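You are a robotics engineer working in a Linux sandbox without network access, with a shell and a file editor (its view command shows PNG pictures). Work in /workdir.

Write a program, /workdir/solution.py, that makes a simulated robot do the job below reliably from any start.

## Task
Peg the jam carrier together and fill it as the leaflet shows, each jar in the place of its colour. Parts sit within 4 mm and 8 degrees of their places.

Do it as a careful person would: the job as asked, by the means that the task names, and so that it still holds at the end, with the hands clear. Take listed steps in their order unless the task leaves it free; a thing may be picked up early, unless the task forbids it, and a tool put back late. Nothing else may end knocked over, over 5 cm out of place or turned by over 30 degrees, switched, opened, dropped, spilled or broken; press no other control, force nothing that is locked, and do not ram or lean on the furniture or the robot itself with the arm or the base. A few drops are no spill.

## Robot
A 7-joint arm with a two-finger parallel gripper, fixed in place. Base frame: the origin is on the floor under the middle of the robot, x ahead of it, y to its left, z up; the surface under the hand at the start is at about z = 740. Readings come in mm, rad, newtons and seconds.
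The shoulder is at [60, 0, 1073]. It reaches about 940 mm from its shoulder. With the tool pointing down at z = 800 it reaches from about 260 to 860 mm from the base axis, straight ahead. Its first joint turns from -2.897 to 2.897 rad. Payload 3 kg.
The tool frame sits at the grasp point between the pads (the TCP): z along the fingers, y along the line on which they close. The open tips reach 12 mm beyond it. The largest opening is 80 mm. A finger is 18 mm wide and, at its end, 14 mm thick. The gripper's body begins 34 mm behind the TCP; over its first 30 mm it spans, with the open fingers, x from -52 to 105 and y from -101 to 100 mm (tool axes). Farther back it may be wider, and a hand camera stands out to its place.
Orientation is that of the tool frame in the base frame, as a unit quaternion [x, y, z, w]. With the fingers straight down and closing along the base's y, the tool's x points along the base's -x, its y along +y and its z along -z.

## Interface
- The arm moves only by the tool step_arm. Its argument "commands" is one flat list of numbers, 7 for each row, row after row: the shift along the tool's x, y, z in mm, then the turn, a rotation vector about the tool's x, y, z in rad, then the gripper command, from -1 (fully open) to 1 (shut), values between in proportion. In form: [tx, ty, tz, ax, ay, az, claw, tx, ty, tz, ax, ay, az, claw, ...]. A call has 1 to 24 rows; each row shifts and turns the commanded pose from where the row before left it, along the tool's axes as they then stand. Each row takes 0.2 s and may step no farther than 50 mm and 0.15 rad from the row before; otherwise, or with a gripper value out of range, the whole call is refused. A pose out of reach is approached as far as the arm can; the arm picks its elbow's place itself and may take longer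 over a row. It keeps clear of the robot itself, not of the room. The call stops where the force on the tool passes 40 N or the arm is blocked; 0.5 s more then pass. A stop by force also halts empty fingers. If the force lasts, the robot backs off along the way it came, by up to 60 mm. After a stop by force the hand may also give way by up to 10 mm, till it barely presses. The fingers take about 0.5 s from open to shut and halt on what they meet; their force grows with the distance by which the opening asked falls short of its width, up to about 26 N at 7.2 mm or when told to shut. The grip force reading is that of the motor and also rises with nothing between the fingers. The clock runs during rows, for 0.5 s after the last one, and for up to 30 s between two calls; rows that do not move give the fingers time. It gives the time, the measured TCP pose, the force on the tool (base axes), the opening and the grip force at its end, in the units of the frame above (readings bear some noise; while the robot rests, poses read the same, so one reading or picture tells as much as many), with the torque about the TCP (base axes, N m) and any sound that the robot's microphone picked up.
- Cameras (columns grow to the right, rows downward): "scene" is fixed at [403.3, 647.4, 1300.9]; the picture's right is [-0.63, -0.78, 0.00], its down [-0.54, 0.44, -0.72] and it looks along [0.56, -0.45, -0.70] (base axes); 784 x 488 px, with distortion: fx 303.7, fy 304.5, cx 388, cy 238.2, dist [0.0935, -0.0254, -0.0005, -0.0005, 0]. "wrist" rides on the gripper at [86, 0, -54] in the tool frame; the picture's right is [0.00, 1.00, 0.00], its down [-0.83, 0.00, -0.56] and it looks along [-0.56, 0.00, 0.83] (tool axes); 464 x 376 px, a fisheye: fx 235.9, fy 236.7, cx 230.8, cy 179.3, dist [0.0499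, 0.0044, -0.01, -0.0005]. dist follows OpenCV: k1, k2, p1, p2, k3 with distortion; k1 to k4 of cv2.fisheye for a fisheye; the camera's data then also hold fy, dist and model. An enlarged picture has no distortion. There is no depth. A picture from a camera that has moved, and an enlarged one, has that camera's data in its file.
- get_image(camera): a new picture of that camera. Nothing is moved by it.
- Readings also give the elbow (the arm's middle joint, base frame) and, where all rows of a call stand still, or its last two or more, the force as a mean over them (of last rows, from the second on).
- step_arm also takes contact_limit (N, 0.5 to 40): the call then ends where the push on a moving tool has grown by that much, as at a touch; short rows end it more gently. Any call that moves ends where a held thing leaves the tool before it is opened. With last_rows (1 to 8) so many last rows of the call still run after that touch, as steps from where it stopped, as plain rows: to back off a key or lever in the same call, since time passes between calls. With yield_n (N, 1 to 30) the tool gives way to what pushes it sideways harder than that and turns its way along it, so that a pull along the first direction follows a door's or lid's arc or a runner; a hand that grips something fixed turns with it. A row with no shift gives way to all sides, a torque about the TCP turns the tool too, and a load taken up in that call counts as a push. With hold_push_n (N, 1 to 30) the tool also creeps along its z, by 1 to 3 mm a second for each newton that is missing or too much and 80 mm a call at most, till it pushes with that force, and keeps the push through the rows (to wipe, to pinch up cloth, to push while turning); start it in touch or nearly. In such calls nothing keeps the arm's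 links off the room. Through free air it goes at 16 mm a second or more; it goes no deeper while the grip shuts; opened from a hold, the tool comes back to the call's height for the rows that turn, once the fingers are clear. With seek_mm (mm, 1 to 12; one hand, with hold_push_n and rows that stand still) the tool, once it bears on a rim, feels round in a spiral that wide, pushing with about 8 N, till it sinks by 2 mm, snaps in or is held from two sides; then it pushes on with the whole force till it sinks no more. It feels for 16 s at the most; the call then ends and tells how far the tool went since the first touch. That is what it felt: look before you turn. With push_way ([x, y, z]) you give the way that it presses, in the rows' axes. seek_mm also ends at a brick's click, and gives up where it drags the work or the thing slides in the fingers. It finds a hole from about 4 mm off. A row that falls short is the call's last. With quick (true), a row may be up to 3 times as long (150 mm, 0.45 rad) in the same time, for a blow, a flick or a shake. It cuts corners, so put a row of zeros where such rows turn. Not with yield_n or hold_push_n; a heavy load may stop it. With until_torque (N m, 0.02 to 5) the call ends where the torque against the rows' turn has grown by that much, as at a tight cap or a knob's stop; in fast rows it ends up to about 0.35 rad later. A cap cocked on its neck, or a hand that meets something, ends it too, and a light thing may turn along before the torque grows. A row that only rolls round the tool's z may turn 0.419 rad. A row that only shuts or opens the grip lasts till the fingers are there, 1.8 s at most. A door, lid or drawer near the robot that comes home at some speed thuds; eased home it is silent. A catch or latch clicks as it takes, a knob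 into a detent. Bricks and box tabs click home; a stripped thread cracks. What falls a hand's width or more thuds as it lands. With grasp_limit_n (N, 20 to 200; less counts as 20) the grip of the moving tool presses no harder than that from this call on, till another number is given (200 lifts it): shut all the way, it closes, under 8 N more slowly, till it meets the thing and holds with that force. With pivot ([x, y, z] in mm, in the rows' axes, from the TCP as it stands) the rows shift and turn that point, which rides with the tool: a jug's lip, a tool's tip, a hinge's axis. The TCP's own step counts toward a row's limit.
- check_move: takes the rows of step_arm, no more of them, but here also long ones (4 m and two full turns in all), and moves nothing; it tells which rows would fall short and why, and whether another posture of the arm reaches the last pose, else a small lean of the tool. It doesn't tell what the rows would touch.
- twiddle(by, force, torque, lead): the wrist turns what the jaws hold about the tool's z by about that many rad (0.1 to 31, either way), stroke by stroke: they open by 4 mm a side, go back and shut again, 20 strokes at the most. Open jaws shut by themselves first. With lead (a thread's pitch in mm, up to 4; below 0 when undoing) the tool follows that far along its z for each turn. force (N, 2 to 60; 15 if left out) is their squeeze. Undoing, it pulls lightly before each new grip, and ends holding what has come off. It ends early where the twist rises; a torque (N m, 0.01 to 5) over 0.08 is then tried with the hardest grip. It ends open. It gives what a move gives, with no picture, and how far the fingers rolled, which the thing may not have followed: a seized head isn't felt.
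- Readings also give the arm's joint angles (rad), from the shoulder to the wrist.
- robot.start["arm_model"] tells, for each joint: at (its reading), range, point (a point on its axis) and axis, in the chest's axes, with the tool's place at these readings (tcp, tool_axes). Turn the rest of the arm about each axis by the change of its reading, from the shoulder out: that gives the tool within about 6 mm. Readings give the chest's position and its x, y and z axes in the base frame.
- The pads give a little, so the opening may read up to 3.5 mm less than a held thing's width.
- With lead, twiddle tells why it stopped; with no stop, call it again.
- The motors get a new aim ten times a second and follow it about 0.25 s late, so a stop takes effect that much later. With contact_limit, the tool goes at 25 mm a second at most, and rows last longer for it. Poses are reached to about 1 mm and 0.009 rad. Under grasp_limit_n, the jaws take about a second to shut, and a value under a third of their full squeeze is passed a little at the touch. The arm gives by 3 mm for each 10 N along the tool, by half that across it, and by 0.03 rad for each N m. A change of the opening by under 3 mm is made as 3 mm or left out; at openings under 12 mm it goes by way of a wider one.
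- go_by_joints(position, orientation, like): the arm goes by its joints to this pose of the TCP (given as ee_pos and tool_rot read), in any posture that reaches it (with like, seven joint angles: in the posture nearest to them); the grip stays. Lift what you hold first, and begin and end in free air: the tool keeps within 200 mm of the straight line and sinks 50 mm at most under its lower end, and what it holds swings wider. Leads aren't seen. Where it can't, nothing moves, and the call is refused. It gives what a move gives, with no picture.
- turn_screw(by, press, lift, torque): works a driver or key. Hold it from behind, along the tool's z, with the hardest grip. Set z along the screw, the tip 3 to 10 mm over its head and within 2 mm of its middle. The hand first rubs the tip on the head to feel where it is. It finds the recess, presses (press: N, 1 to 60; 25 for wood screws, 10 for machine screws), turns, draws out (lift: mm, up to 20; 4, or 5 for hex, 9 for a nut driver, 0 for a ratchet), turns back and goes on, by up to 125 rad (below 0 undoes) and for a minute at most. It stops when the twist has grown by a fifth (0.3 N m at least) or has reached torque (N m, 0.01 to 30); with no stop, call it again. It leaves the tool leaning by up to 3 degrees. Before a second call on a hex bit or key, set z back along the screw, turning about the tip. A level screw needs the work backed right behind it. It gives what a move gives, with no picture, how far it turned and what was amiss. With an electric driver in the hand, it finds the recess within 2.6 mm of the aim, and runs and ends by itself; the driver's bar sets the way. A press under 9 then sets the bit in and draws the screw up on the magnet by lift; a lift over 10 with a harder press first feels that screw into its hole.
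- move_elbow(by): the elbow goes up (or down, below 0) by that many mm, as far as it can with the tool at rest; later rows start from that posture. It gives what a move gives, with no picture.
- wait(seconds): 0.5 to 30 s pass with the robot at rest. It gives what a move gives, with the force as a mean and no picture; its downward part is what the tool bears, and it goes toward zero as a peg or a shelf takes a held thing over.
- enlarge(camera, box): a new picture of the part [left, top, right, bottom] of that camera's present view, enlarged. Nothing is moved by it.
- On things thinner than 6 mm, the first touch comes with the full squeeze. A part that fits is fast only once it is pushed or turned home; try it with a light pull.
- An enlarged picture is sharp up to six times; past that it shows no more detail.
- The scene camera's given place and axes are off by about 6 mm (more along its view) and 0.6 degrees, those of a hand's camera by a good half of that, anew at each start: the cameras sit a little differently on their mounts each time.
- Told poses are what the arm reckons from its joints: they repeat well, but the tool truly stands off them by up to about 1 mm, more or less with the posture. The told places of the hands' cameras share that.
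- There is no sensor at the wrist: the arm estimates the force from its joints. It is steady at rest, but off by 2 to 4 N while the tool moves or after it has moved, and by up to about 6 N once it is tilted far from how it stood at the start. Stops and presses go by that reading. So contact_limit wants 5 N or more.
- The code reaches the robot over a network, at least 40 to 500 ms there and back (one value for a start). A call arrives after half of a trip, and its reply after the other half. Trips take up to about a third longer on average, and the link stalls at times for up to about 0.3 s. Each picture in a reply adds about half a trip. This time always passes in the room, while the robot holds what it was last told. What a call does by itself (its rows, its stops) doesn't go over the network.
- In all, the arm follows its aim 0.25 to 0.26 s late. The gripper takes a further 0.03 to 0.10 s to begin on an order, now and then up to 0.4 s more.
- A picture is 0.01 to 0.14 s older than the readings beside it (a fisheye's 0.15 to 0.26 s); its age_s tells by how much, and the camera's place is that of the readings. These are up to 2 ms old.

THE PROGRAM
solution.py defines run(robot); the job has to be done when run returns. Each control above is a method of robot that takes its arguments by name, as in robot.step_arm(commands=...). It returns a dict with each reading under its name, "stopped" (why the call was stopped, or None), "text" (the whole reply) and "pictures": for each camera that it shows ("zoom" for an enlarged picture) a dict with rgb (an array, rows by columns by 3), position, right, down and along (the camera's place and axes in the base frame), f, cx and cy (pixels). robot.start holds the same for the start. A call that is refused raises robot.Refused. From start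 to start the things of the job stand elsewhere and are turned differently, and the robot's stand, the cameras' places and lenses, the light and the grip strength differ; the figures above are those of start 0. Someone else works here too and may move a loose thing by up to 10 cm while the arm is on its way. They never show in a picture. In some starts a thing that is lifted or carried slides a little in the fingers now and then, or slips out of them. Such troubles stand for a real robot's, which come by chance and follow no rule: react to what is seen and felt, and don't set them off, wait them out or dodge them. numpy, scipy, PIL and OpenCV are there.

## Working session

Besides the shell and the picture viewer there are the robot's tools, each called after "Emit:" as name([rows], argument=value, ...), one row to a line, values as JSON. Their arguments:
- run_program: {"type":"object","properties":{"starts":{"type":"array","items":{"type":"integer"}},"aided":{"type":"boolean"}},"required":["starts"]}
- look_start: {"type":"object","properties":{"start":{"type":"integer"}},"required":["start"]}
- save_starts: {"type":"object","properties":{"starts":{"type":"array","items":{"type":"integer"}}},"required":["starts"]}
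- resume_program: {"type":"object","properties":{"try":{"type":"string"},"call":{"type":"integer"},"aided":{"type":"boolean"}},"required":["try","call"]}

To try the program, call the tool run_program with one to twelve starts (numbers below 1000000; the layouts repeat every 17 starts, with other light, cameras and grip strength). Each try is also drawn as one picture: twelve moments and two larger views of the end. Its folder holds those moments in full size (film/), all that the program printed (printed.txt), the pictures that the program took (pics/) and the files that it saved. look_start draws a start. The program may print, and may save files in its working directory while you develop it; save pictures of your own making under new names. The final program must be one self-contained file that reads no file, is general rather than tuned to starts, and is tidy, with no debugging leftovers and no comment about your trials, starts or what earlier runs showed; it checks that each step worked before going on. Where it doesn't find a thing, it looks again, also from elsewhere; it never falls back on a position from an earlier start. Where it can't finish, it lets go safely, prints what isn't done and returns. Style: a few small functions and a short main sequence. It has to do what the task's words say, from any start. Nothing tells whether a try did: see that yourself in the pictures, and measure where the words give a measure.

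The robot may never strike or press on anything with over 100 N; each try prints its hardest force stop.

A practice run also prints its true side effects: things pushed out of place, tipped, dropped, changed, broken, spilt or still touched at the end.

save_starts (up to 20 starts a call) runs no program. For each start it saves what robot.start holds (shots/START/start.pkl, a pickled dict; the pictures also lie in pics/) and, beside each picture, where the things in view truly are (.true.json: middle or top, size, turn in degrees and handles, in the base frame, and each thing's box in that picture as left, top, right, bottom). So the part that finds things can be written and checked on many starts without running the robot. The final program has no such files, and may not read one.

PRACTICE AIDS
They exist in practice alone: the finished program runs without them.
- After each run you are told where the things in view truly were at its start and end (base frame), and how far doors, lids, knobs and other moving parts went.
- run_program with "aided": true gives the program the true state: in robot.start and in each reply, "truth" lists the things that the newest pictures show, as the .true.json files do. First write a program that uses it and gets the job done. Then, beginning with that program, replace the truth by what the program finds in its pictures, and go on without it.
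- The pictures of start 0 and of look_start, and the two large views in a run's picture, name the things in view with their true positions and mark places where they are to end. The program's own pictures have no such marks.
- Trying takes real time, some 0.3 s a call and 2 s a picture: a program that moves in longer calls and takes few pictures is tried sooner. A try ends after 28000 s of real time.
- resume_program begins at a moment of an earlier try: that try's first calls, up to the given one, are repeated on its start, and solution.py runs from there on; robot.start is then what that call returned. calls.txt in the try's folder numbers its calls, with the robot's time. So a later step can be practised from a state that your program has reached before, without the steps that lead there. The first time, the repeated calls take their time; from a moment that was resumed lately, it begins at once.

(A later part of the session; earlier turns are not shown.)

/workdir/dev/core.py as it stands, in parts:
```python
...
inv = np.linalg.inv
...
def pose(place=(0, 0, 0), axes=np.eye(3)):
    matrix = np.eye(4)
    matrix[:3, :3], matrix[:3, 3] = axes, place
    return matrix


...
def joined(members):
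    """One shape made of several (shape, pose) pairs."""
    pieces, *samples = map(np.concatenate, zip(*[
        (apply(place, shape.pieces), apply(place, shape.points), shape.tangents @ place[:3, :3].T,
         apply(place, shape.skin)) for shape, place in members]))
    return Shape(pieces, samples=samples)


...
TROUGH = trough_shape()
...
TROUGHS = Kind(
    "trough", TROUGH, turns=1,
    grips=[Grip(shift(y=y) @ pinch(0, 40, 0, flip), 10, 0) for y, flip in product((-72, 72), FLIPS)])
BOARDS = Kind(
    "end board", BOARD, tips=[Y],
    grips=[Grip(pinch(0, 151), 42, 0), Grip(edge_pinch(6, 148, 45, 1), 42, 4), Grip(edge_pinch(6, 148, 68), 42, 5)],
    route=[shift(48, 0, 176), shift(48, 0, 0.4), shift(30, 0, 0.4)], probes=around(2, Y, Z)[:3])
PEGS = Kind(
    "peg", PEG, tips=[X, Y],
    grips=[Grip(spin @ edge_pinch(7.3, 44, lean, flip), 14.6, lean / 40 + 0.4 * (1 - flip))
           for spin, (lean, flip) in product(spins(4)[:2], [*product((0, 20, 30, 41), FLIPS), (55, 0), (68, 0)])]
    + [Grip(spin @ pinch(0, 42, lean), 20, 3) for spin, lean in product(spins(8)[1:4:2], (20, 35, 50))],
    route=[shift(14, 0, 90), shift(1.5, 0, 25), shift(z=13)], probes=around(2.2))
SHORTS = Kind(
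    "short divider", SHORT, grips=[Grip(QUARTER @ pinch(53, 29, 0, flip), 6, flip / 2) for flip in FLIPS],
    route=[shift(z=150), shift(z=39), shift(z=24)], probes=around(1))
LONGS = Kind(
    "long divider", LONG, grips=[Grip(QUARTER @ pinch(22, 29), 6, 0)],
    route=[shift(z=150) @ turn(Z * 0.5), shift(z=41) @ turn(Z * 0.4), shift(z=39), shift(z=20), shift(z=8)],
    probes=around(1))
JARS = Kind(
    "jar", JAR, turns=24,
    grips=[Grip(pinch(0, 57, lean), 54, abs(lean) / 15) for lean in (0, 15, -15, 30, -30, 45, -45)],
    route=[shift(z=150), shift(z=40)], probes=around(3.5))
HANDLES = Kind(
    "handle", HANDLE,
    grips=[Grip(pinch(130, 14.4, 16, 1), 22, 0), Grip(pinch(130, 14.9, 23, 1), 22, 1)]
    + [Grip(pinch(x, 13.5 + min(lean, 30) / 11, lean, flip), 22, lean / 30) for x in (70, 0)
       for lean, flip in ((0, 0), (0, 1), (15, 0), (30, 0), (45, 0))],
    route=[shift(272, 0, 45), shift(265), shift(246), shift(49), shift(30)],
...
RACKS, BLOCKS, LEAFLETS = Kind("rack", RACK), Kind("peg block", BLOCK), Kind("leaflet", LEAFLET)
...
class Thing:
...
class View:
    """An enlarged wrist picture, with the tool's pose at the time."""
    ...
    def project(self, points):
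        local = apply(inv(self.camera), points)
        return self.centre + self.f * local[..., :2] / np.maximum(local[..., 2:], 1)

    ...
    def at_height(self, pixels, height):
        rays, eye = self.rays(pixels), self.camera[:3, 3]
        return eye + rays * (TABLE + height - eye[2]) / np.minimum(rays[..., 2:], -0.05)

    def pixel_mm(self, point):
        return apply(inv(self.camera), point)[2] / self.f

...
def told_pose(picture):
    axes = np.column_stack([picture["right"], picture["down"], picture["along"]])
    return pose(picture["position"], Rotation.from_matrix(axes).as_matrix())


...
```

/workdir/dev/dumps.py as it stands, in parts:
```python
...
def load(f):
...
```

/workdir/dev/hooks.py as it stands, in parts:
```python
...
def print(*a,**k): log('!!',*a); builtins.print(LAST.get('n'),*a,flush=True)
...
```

```bash
cd /workdir/runs; for s in 3 7 15; do awk '/== STEP 16/,/== STEP 17/' 021_start$s/log.txt | sed -E 's/ (end|peg|sho|lon)\[[^]]*\] y-?[0-9]+ t[0-9]+//g' | cut -c1-175 | awk '/TRUE/{printf " |%s\n",substr($0,12); next}{printf "\n%s",$0}' | grep -v '^$' | head -$([ $s = 3 ] && echo 16 || echo 14); done
```

```text
== STEP 16 handle call 579 real 1047 clock 807
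  look handle  [0.1 -0.5 -0.0 -0.0 -0.0 -0.1] 0.93 #126
PICK handle  grip 0 cost 1.0 at [375.7 380.5] call 583
  hover 0.88 [-0.4 0.6 0.0] #127 
  width 21.8
   hand [0.1 0.2 0.1 -0.0 0.1 -0.1] 0.83 car [0.2 0.9 0.4] 0.86 at [271.9 -3.3 44.1 -0.1 -0.3 -0.3] F [-1.6 0.6 0.1] #128 | car [-2.3 -0.6 0.1] t0
   hand [-0.1 0.2 -0.2 -0.0 -0.0 -0.0] 0.92 car [-0.4 0.2 -0.5] 0.95 at [265.8 1.7 1.1 0.2 0.3 0.6] F [-0.8 2.0 -0.6] #129 | car [-1.9 -0.8 0.5] t0
   hand [-0.1 -0.0 -0.2 0.0 0.0 0.1] 0.90 car [0.2 -0.7 0.4] 0.94 at [264.4 -1.2 0.2 -0.3 0.1 -0.2] F [-0.3 0.8 -0.6] #130 | car [-2.1 -0.1 0.2] t0
   hand [-0.1 -0.1 -0.1 -0.0 0.1 0.0] 0.91 car [-0.8 0.6 0.0] 0.95 at [265.3 0.3 0.1 0.2 0.1 -0.3] F [-1.4 1.0 -0.2] #131 | car [-1.4 -0.7 0.1] t0
   hand [0.1 -0.0 0.0 0.0 -0.1 0.1] 0.93 car [1.2 -0.2 -0.2] 0.87 at [246.1 0.4 -0.3 -0.2 -0.0 0.3] F [0.0 -0.4 -0.6] #132 | car [-2.6 -0.5 0.3] t0
   hand [0.1 -0.0 0.0 0.0 -0.1 0.1] 0.49 car [-0.2 0.7 -0.1] 0.87 at [50.4 1.0 1.5 0.3 -0.1 -0.0] F [-0.7 0.1 0.8] #133 | car [-2.4 -1.2 0.4] t0 han[53.2 1.7 139.0] y0 t1
   hand [0.1 -0.0 0.0 0.0 -0.1 0.1] 0.53 car [-0.3 -0.1 0.1] 0.87 at [49.6 0.6 1.4 -0.3 0.3 -0.1] F [-0.7 1.2 3.4] #134 | car [-2.1 -1.1 0.4] t0 han[52.3 1.2 139.0] y0 t2
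   hand [0.1 -0.0 0.0 0.0 -0.1 0.1] 0.50 car [-0.2 -0.3 0.1] 0.87 at [49.0 -0.8 0.1 0.2 0.1 -0.1] F [-0.2 0.0 2.4] #135 | car [-1.9 -0.8 0.3] t0 han[51.0 -0.7 140.0] y0 t2
   hand [0.1 -0.0 0.0 0.0 -0.1 0.1] 0.45 car [-0.3 -0.1 -0.0] 0.84 at [30.9 1.1 0.1 -0.1 -0.1 -0.1] F [1.9 -1.7 4.0] #136 | car [-1.6 -0.7 0.3] t0 han[33.1 1.3 142.0] y0 t3
   hand [0.1 -0.0 0.0 0.0 -0.1 0.1] 0.39 car [-24.5 -0.0 -0.1] 0.85 at [27.3 0.6 -0.3 -0.1 -0.2 -0.3] F [4.3 -1.0 2.6] #137 | car [-1.6 -1.0 0.4] t0 han[28.6 1.3 142.0] y0 t3
   hand [0.1 -0.0 0.0 0.0 -0.1 0.1] 0.30 car [-24.8 -0.1 0.0] 0.84 at [25.5 -0.1 -0.7 0.3 -0.4 0.1] F [7.1 -3.0 1.7] #138 | car [-2.8 -0.8 0.3] t0 han[29.1 0.4 142.0] y0 t3
== STEP 16 handle call 543 real 1063 clock 794
  look handle  [0.2 -1.0 -0.0 -0.0 0.0 0.1] 0.86 #124
PICK handle  grip 0 cost 1.3 at [536.3 448.1] call 547
  hover 0.85 [-0.4 0.0 -0.1] #125 
  width 21.5
   hand [-0.0 0.2 -0.1 0.0 -0.1 0.2] 0.71 car [0.8 0.4 -0.5] 0.72 at [271.3 2.6 45.2 -0.0 0.1 0.2] F [-1.8 1.3 0.4] #126 | car [-1.6 0.1 0.2] t0
   hand [-0.1 0.5 -0.3 0.0 -0.3 0.3] 0.81 car [-0.3 -2.5 1.5] 0.91 at [264.4 -3.3 0.7 -0.0 0.1 -1.8] F [-0.8 0.8 -0.3] #127 | car [-1.2 2.6 -1.3] t0
   hand [-0.0 0.5 -0.2 0.1 -0.2 0.3] 0.87 car [0.7 -0.6 0.2] 0.87 at [264.9 -1.3 0.3 -0.1 -0.0 -0.2] F [-2.7 0.2 -0.9] #128 | car [-2.0 3.2 -1.5] t0
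   hand [-0.1 0.5 -0.2 0.1 -0.2 0.3] 0.84 car [-1.4 1.8 -0.8] 0.90 at [266.1 2.4 -0.4 -0.1 -0.1 0.7] F [-2.6 0.4 -0.2] #129 | car [-0.5 1.4 -0.7] t0
  BACK 1
   hand [-0.0 0.8 -0.2 0.0 -0.2 0.2] 0.82 car [1.6 -0.5 0.3] 0.88 at [262.6 -1.1 0.7 -0.1 0.7 -0.1] F [-1.9 0.6 1.0] #130 | car [-2.2 2.0 -1.0] t0
   hand [-0.1 0.7 -0.3 0.1 -0.2 0.3] 0.82 car [-1.5 -0.2 0.1] 0.88 at [266.7 -0.2 1.4 0.1 1.0 -0.3] F [-1.9 -0.4 0.0] #131 | car [-0.7 2.2 -1.1] t0
   hand [-0.1 0.6 -0.3 0.1 -0.2 0.2] 0.85 car [0.9 0.6 -0.2] 0.91 at [263.9 0.8 1.1 0.1 1.0 -0.1] F [-1.8 0.5 0.0] #132 | car [-1.6 1.7 -0.9] t0
   hand [-0.2 0.7 -0.8 0.1 0.4 0.3] 0.73 car [-6.0 -0.1 0.2] 0.80 at [254.2 0.2 1.1 0.0 0.2 -0.5] F [1.2 -2.6 1.0] #133 | car [-2.0 1.3 -0.0] t0
== STEP 16 handle call 573 real 1230 clock 909
  look handle  [-0.2 0.6 -0.0 0.0 -0.0 0.0] 0.98 #133
PICK handle  grip 0 cost 1.0 at [480.5 52.0] call 577
  hover 0.99 [-1.3 -0.0 0.0] #134 
  width 21.6
   hand [0.1 -0.5 0.1 0.0 0.0 0.0] 0.90 car [-0.3 1.2 -0.5] 0.76 at [272.0 1.6 44.8 0.0 -0.3 0.3] F [-1.6 -1.3 -1.6] #135 | car [0.4 -1.6 0.5] t0
   hand [0.1 -0.6 0.1 -0.0 0.0 -0.1] 0.92 car [2.8 -0.6 0.4] 0.92 at [262.4 -0.6 0.3 -0.0 0.2 -0.5] F [-2.3 0.3 -1.1] #136 | car [-2.4 -1.0 0.1] t0
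   hand [0.1 -0.4 0.0 -0.0 -0.0 -0.1] 0.92 car [-2.5 0.3 -0.1] 0.97 at [267.6 -0.4 0.6 -0.1 0.1 0.2] F [-2.3 0.3 -1.0] #137 | car [0.1 -1.3 0.2] t0
   hand [0.1 -0.6 0.1 -0.0 0.1 -0.0] 0.90 car [0.0 -0.1 0.1] 0.92 at [265.1 0.5 -0.1 -0.0 -0.1 -0.4] F [-3.0 -0.4 -0.7] #138 | car [0.1 -1.1 0.0] t0
   hand [0.2 -0.3 0.2 -0.1 -0.0 -0.1] 0.92 car [1.0 -1.0 0.1] 0.90 at [244.7 0.0 -0.3 -0.1 -0.0 -0.1] F [-2.3 -0.2 -0.3] #139 | car [-0.9 -0.1 -0.1] t0
   hand [0.3 -0.5 0.2 -0.0 -0.0 -0.1] 0.92 car [-1.5 0.5 -0.3] 0.88 at [51.1 0.5 1.5 0.2 -0.0 0.1] F [-1.5 -1.4 -3.0] #140 | car [0.5 -0.6 0.2] t0 han[52.4 0.1 138.0] y0 t1
   hand [0.4 -0.6 0.2 -0.0 -0.0 -0.1] 0.89 car [0.3 -0.4 0.0] 0.92 at [49.0 0.1 0.6 0.2 0.2 0.1] F [-2.1 -0.9 -1.2] #141 | car [0.3 -0.3 0.2] t0 han[50.3 -0.8 137.0] y0 t0
   hand [0.4 -0.7 0.2 -0.0 0.0 -0.1] 0.89 car [-0.2 -0.2 0.2] 0.91 at [30.9 -0.3 -0.1 -0.1 -0.3 -0.1] F [0.2 -2.6 -0.4] #142 | car [-0.2 -0.8 -0.1] t0 han[32.6 0.3 137.0] y0 t1
   hand [0.3 -0.8 0.1 -0.0 0.0 -0.1] 0.89 car [-27.0 0.9 -0.2] 0.91 at [28.8 -0.0 -0.1 -0.0 -0.2 0.1] F [0.4 -2.8 -1.0] #143 | car [-0.2 -0.3 0.1] t0 han[30.5 -0.5 137.0] y0 t1
```

```bash
cd /workdir/runs; for s in 3 15 7; do echo $s; awk '/== STEP 16/,/== STEP 17/' 021_start$s/log.txt | sed -E 's/ (peg|sho|lon)\[[^]]*\] y-?[0-9]+ t[0-9]+//g; s/hand \[[^]]*\]//; s/TRUE car \[[^]]*\]//' | awk '/ end\[/{printf " |%s\n",$0; next}{printf "\n%s",$0}' | grep -E 'han\[|BACK|stop' | sed -E 's/ +/ /g' | cut -c1-220| head -$([ $s = 3 ] && echo 6 || echo 18); done
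```

```text
3
 0.49 car [-0.2 0.7 -0.1] 0.87 at [50.4 1.0 1.5 0.3 -0.1 -0.0] F [-0.7 0.1 0.8] #133 | t0 end[-108.2 0.2 81.0] y0 t0 end[109.6 1.6 81.0] y0 t0 han[53.2 1.7 139.0] y0 t1
 0.53 car [-0.3 -0.1 0.1] 0.87 at [49.6 0.6 1.4 -0.3 0.3 -0.1] F [-0.7 1.2 3.4] #134 | t0 end[-108.2 0.3 81.0] y0 t0 end[109.6 1.5 81.0] y0 t0 han[52.3 1.2 139.0] y0 t2
 0.50 car [-0.2 -0.3 0.1] 0.87 at [49.0 -0.8 0.1 0.2 0.1 -0.1] F [-0.2 0.0 2.4] #135 | t0 end[-108.2 0.4 81.0] y0 t0 end[109.1 0.0 81.0] y0 t0 han[51.0 -0.7 140.0] y0 t2
 0.45 car [-0.3 -0.1 -0.0] 0.84 at [30.9 1.1 0.1 -0.1 -0.1 -0.1] F [1.9 -1.7 4.0] #136 | t0 end[-114.9 0.3 81.0] y0 t4 end[107.3 1.4 81.0] y0 t2 han[33.1 1.3 142.0] y0 t3
 0.39 car [-24.5 -0.0 -0.1] 0.85 at [27.3 0.6 -0.3 -0.1 -0.2 -0.3] F [4.3 -1.0 2.6] #137 | t0 end[-116.3 0.6 81.0] y0 t6 end[109.6 1.5 81.0] y0 t0 han[28.6 1.3 142.0] y0 t3
 0.30 car [-24.8 -0.1 0.0] 0.84 at [25.5 -0.1 -0.7 0.3 -0.4 0.1] F [7.1 -3.0 1.7] #138 | t0 end[-116.7 -0.7 81.0] y0 t6 end[109.6 1.5 81.0] y0 t0 han[29.1 0.4 142.0] y0 t3
15
 0.92 car [-1.5 0.5 -0.3] 0.88 at [51.1 0.5 1.5 0.2 -0.0 0.1] F [-1.5 -1.4 -3.0] #140 | t0 end[-109.0 -0.4 81.0] y0 t0 end[107.6 0.3 81.0] y0 t2 han[52.4 0.1 138.0] y0 t1
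 0.89 car [0.3 -0.4 0.0] 0.92 at [49.0 0.1 0.6 0.2 0.2 0.1] F [-2.1 -0.9 -1.2] #141 | t0 end[-109.0 -0.4 81.0] y0 t0 end[109.0 0.4 81.0] y0 t0 han[50.3 -0.8 137.0] y0 t0
 0.89 car [-0.2 -0.2 0.2] 0.91 at [30.9 -0.3 -0.1 -0.1 -0.3 -0.1] F [0.2 -2.6 -0.4] #142 | t0 end[-114.8 1.2 81.0] y0 t5 end[109.7 0.7 81.0] y0 t0 han[32.6 0.3 137.0] y0 t1
 0.89 car [-27.0 0.9 -0.2] 0.91 at [28.8 -0.0 -0.1 -0.0 -0.2 0.1] F [0.4 -2.8 -1.0] #143 | t0 end[-116.2 0.7 81.0] y0 t6 end[109.8 -0.4 81.0] y0 t0 han[30.5 -0.5 137.0] y0 t1
 0.87 car [-27.3 0.9 -0.3] 0.90 at [27.5 0.2 0.5 0.0 0.2 0.2] F [1.7 -6.2 0.8] #144 | t0 end[-116.9 0.7 81.0] y0 t6 end[109.0 1.0 81.0] y0 t0 han[29.7 0.4 137.0] y0 t0
 0.93 car [-27.9 -0.0 -0.3] 0.91 at [25.3 -0.6 0.4 -0.1 0.3 0.4] F [-0.9 0.4 1.4] #145 | t0 end[-109.1 -0.1 81.0] y0 t0 end[109.8 0.9 81.0] y0 t0 han[27.7 -0.3 138.0] y0 t0
 BACK 1
 0.91 car [0.2 -0.5 0.2] 0.84 at [-0.1 1.1 2.2 0.1 1.2 -0.6] F [-1.0 1.5 -0.1] #146 | t0 end[-111.9 0.2 81.0] y0 t3 end[109.8 0.4 81.0] y0 t0 han[2.8 0.2 138.0] y0 t0
 0.90 car [-0.1 0.3 -0.0] 0.83 at [-0.1 1.3 2.1 0.1 1.0 -0.1] F [-1.2 1.7 0.8] #147 | t0 end[-107.7 0.4 81.0] y0 t0 end[109.8 0.4 81.0] y0 t0 han[2.1 0.8 138.0] y0 t0
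 0.91 car [0.0 -0.3 0.0] 0.86 at [-0.6 -0.2 1.7 -0.0 0.8 0.2] F [-1.0 2.1 3.0] #148 | t0 end[-108.4 -0.3 81.0] y0 t0 end[109.8 0.4 81.0] y0 t0 han[2.2 -0.6 137.0] y0 t0
 car [-0.2 0.2 0.0] 0.90 at F [-0.8 0.8 -1.0] #149 | t0 end[-108.4 -0.3 81.0] y0 t0 end[109.8 0.4 81.0] y0 t0 han[2.2 -0.6 137.0] y0 t0
7
 BACK 1
 BACK 1
 BACK 1
 0.80 car [-0.7 2.0 -1.3] 0.82 at [50.5 -1.9 -0.3 0.1 -0.4 1.3] F [-0.9 -0.3 -0.2] #142 | t0 end[-107.6 0.7 81.0] y0 t0 end[109.8 -0.1 81.0] y0 t0 han[50.9 -1.6 138.0] y1 t0
 0.72 car [-0.1 0.1 0.1] 0.81 at [49.0 -0.3 -0.5 -0.1 -0.4 -0.0] F [-1.1 0.0 -1.0] #143 | t0 end[-107.6 0.8 81.0] y0 t0 end[109.8 -0.2 81.0] y0 t0 han[49.6 -0.1 137.0] y0 t0
 0.80 car [0.3 0.2 -0.0] 0.80 at [30.3 -0.2 -0.2 0.1 0.0 -0.0] F [-1.2 0.6 0.0] #144 | t0 end[-107.6 0.8 81.0] y0 t0 end[109.8 -0.2 81.0] y0 t0 han[30.5 0.3 138.0] y0 t0
 0.85 car [-0.5 0.4 -0.1] 0.79 at [-0.3 -0.3 0.2 0.1 0.1 0.1] F [-1.0 -0.2 -0.1] #145 | t0 end[-107.6 0.5 81.0] y0 t0 end[109.8 0.1 81.0] y0 t0 han[-0.0 -0.0 138.0] y0 t0
 car [0.7 -0.0 0.1] 0.80 at F [-2.5 -0.2 -0.9] #146 | t0 end[-107.6 0.7 81.0] y0 t0 end[109.8 -0.1 81.0] y0 t0 han[-0.7 0.7 137.0] y0 t0
```

```bash
cd /workdir
cp -r dev/p[1-8]_*.py dev/old/ ; ls runs/021_start0/pics | sed -n '330,350p'; ls runs/021_start0/pics | wc -l; cat runs/021_start0/pics/$(ls runs/021_start0/pics | grep json | sed -n 170p); cat dev/dumps.py; du -sh runs; df -h /workdir | tail -1
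```

```text
791_zoom.png
794_zoom.json
794_zoom.png
798_zoom.json
798_zoom.png
801_zoom.json
801_zoom.png
804_zoom.json
804_zoom.png
807_zoom.json
807_zoom.png
810_zoom.json
810_zoom.png
813_zoom.json
813_zoom.png
816_zoom.json
816_zoom.png
819_zoom.json
819_zoom.png
822_zoom.json
822_zoom.png
430
{"position": [488.2, 194.1, 1160.4], "right": [-0.4117, 0.9114, -0.0007], "down": [0.8327, 0.3764, 0.4061], "along": [0.3704, 0.1667, -0.9138], "f": 221.4, "cx": 233.5, "cy": 232.4, "age_s": 0.249}import core,glob,re
from core import *
K={k.name:k for k in (TROUGHS,BOARDS,JARS,HANDLES,RACKS,BLOCKS,LEAFLETS,SHORTS,LONGS,PEGS)}
_shapes={}
def load(f):
    d=pickle.load(open(f,'rb')); v=View.__new__(View); v.__dict__.update(d['view']); v.tones=np.sqrt(v.rgb.astype(np.float32)*255); v.hand=[(PALM,v.tool)]+hand_parts(v.tool,d['width'])[1:]
    T=[]
    for n,p,c,l in d['things']:
        t=Thing(K[n],p); t.colour,t.lost=c,l; T.append(t)
    key=(f.split('/')[-2],len(d['seated']))
    if key not in _shapes: _shapes[key]=joined([(TROUGH,pose())]+[(K[n].shape,s) for n,s in d['seated']])
    T[0].shape=_shapes[key]
    held=T[d['held']] if d['held'] is not None else None
    return SimpleNamespace(view=v,things=T,held=held,grip=d['grip'],pinch=d['pinch'],truth=d['truth'],width=d['width'],
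        blockers=lambda *o:[(t.shape,t.pose) for t in T if t not in o and not t.lost])
def true_offset(d):
    if not d.truth: return None
    mid=apply(d.view.tool@inv(d.pinch),d.held.shape.middle)
    t=min(d.truth,key=lambda t:norm(t['centre']-mid)); e=(t['centre']-mid)@d.view.tool[:3,:3]
    nom=np.degrees(np.arccos(np.clip((d.view.tool@inv(d.pinch))[2,2],-1,1)))
    return (e,t['tilt'],nom) if norm(e)<40 else None
def hovers(run):
    L=open(f'/workdir/runs/{run}/log.txt').read().split('\n'); out=[]; new=False
    for l in L:
        if l.startswith('  width'): new=True
        elif new and 'hand [' in l: out.append(int(l.split('#')[1])); new=False
    return out
1.9G	runs
/dev/vda        252G  3.3G   78G   5% /
```

```bash
cd /workdir/dev; export OMP_NUM_THREADS=1 OPENBLAS_NUM_THREADS=1
cat > pv.py <<'E'
import core,json,glob
from core import *
K={k.name:k for k in (TROUGHS,BOARDS,JARS,HANDLES,RACKS,BLOCKS,LEAFLETS,SHORTS,LONGS,PEGS)}
def state(run,n):
    d=pickle.load(open(f'/workdir/runs/{run}/state{n}.pkl','rb')); T=[]
    for nm,p,c,l in d['things']:
        t=Thing(K[nm],p); t.colour,t.lost=c,l; T.append(t)
    T[0].shape=joined([(TROUGH,pose())]+[(K[n].shape,s) for n,s in d['seated']]); d['T']=T
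    return d
def pic(run,n,d,width=0):
    f=f'/workdir/runs/{run}/pics/{n:03d}_zoom'; p=json.load(open(f+'.json')); p['rgb']=cv2.imread(f+'.png')[...,::-1].copy()
    tool=told_pose(p)@inv(d['arm']['camera'])
    return View(p,tool,width,SimpleNamespace(pose=d['arm']['mount']))
E
ls ../runs/021_start0/pics | grep png | awk -F_ '$1>650 && $1<690' | tr '\n' ' '
cat > t22.py <<'E'
from pv import *
d=state('021_start0',15); V=[pic('021_start0',n,d) for n in (657,660,663)]
p=V[0].at_height(np.array([258/690*464,320/690*464]),27); print(p)
ims=[]
for v in V:
    c=v.project(p); s=55/v.pixel_mm(p); M=np.array([[230/s,0,230-c[0]*230/s],[0,230/s,230-c[1]*230/s]])
    ims.append(cv2.warpAffine(v.rgb,M,(460,460),flags=cv2.INTER_CUBIC))
cv2.imwrite('/tmp/a.jpg',np.hstack(ims)[...,::-1])
E
python3 t22.py
```

```text
651_zoom.png 654_zoom.png 659_zoom.png 664_zoom.png 667_zoom.png 671_zoom.png 683_zoom.png Traceback (most recent call last):
  File "/workdir/dev/t22.py", line 2, in <module>
    d=state('021_start0',15); V=[pic('021_start0',n,d) for n in (657,660,663)]
                                 ~~~^^^^^^^^^^^^^^^^^^
  File "/workdir/dev/pv.py", line 11, in pic
    f=f'/workdir/runs/{run}/pics/{n:03d}_zoom'; p=json.load(open(f+'.json')); p['rgb']=cv2.imread(f+'.png')[...,::-1].copy()
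                                                            ~~~~^^^^^^^^^^^
FileNotFoundError: [Errno 2] No such file or directory: '/workdir/runs/021_start0/pics/657_zoom.json'
```

View /tmp/a.jpg

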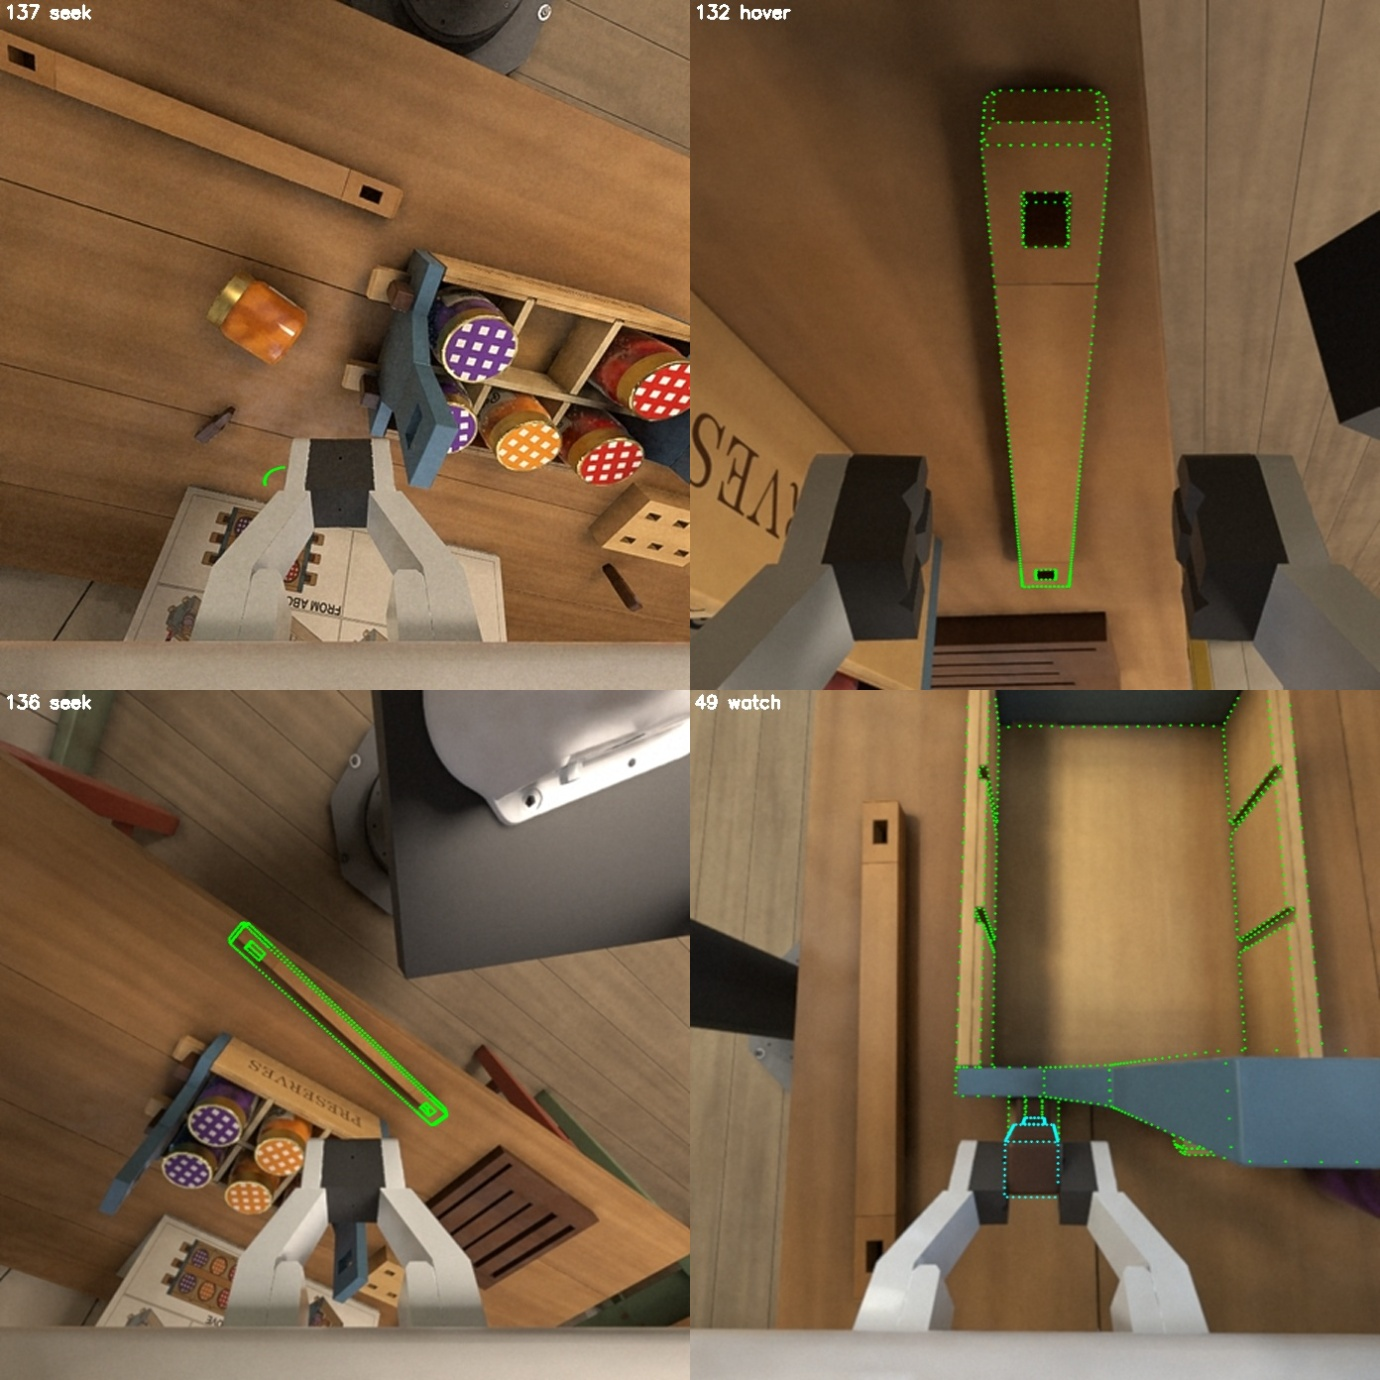

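```bash
cd /workdir/dev; export OMP_NUM_THREADS=1 OPENBLAS_NUM_THREADS=1; sed -i 's/(657,660,663)/(664,667,671)/' t22.py; python3 t22.py
```

```text
[ 831.7 -415.1  767. ]
```

View /tmp/a.jpg

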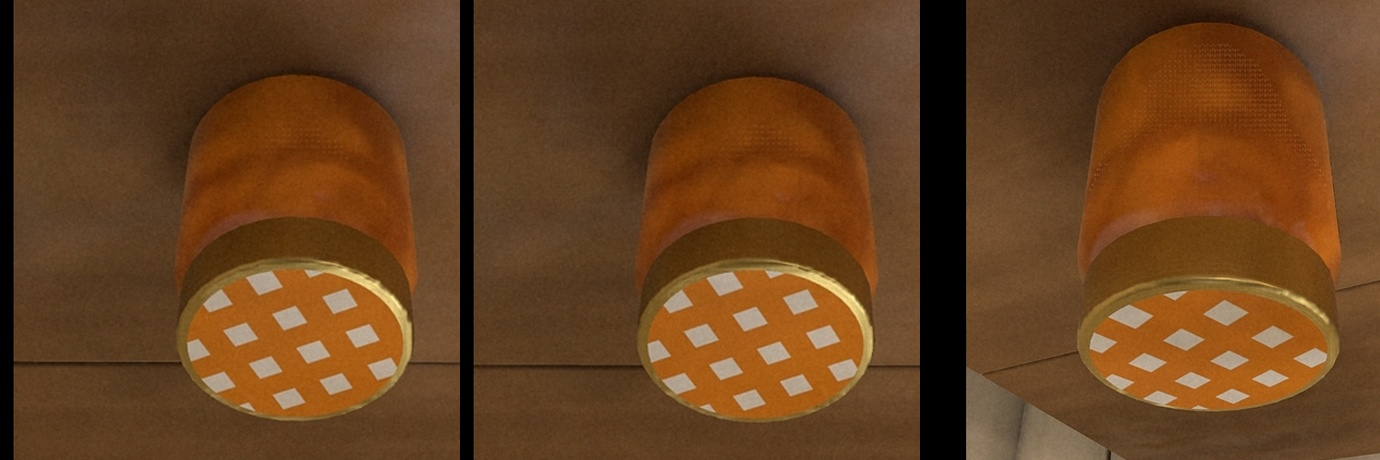

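```bash
cd /workdir/dev; export OMP_NUM_THREADS=1 OPENBLAS_NUM_THREADS=1; N=$(ls ../runs/021_start0/pics | grep png | awk -F_ '$1>695 && $1<730{print $1+0}' | tr '\n' ' '); echo $N; for n in $N; do grep -o '"f": [0-9.]*' ../runs/021_start0/pics/${n}_zoom.json; done | tr '\n' ' '
```

```text
696 706 709 712 717 720 723 726 729
"f": 689.4 "f": 221.4 "f": 221.4 "f": 221.4 "f": 221.4 "f": 221.4 "f": 221.4 "f": 221.4 "f": 221.4 
```

```bash
cd /workdir/dev; export OMP_NUM_THREADS=1 OPENBLAS_NUM_THREADS=1; sed -i 's/(664,667,671)/(706,709,712)/' t22.py; python3 t22.py
```

```text
[ 590.2 -126.5  767. ]
```

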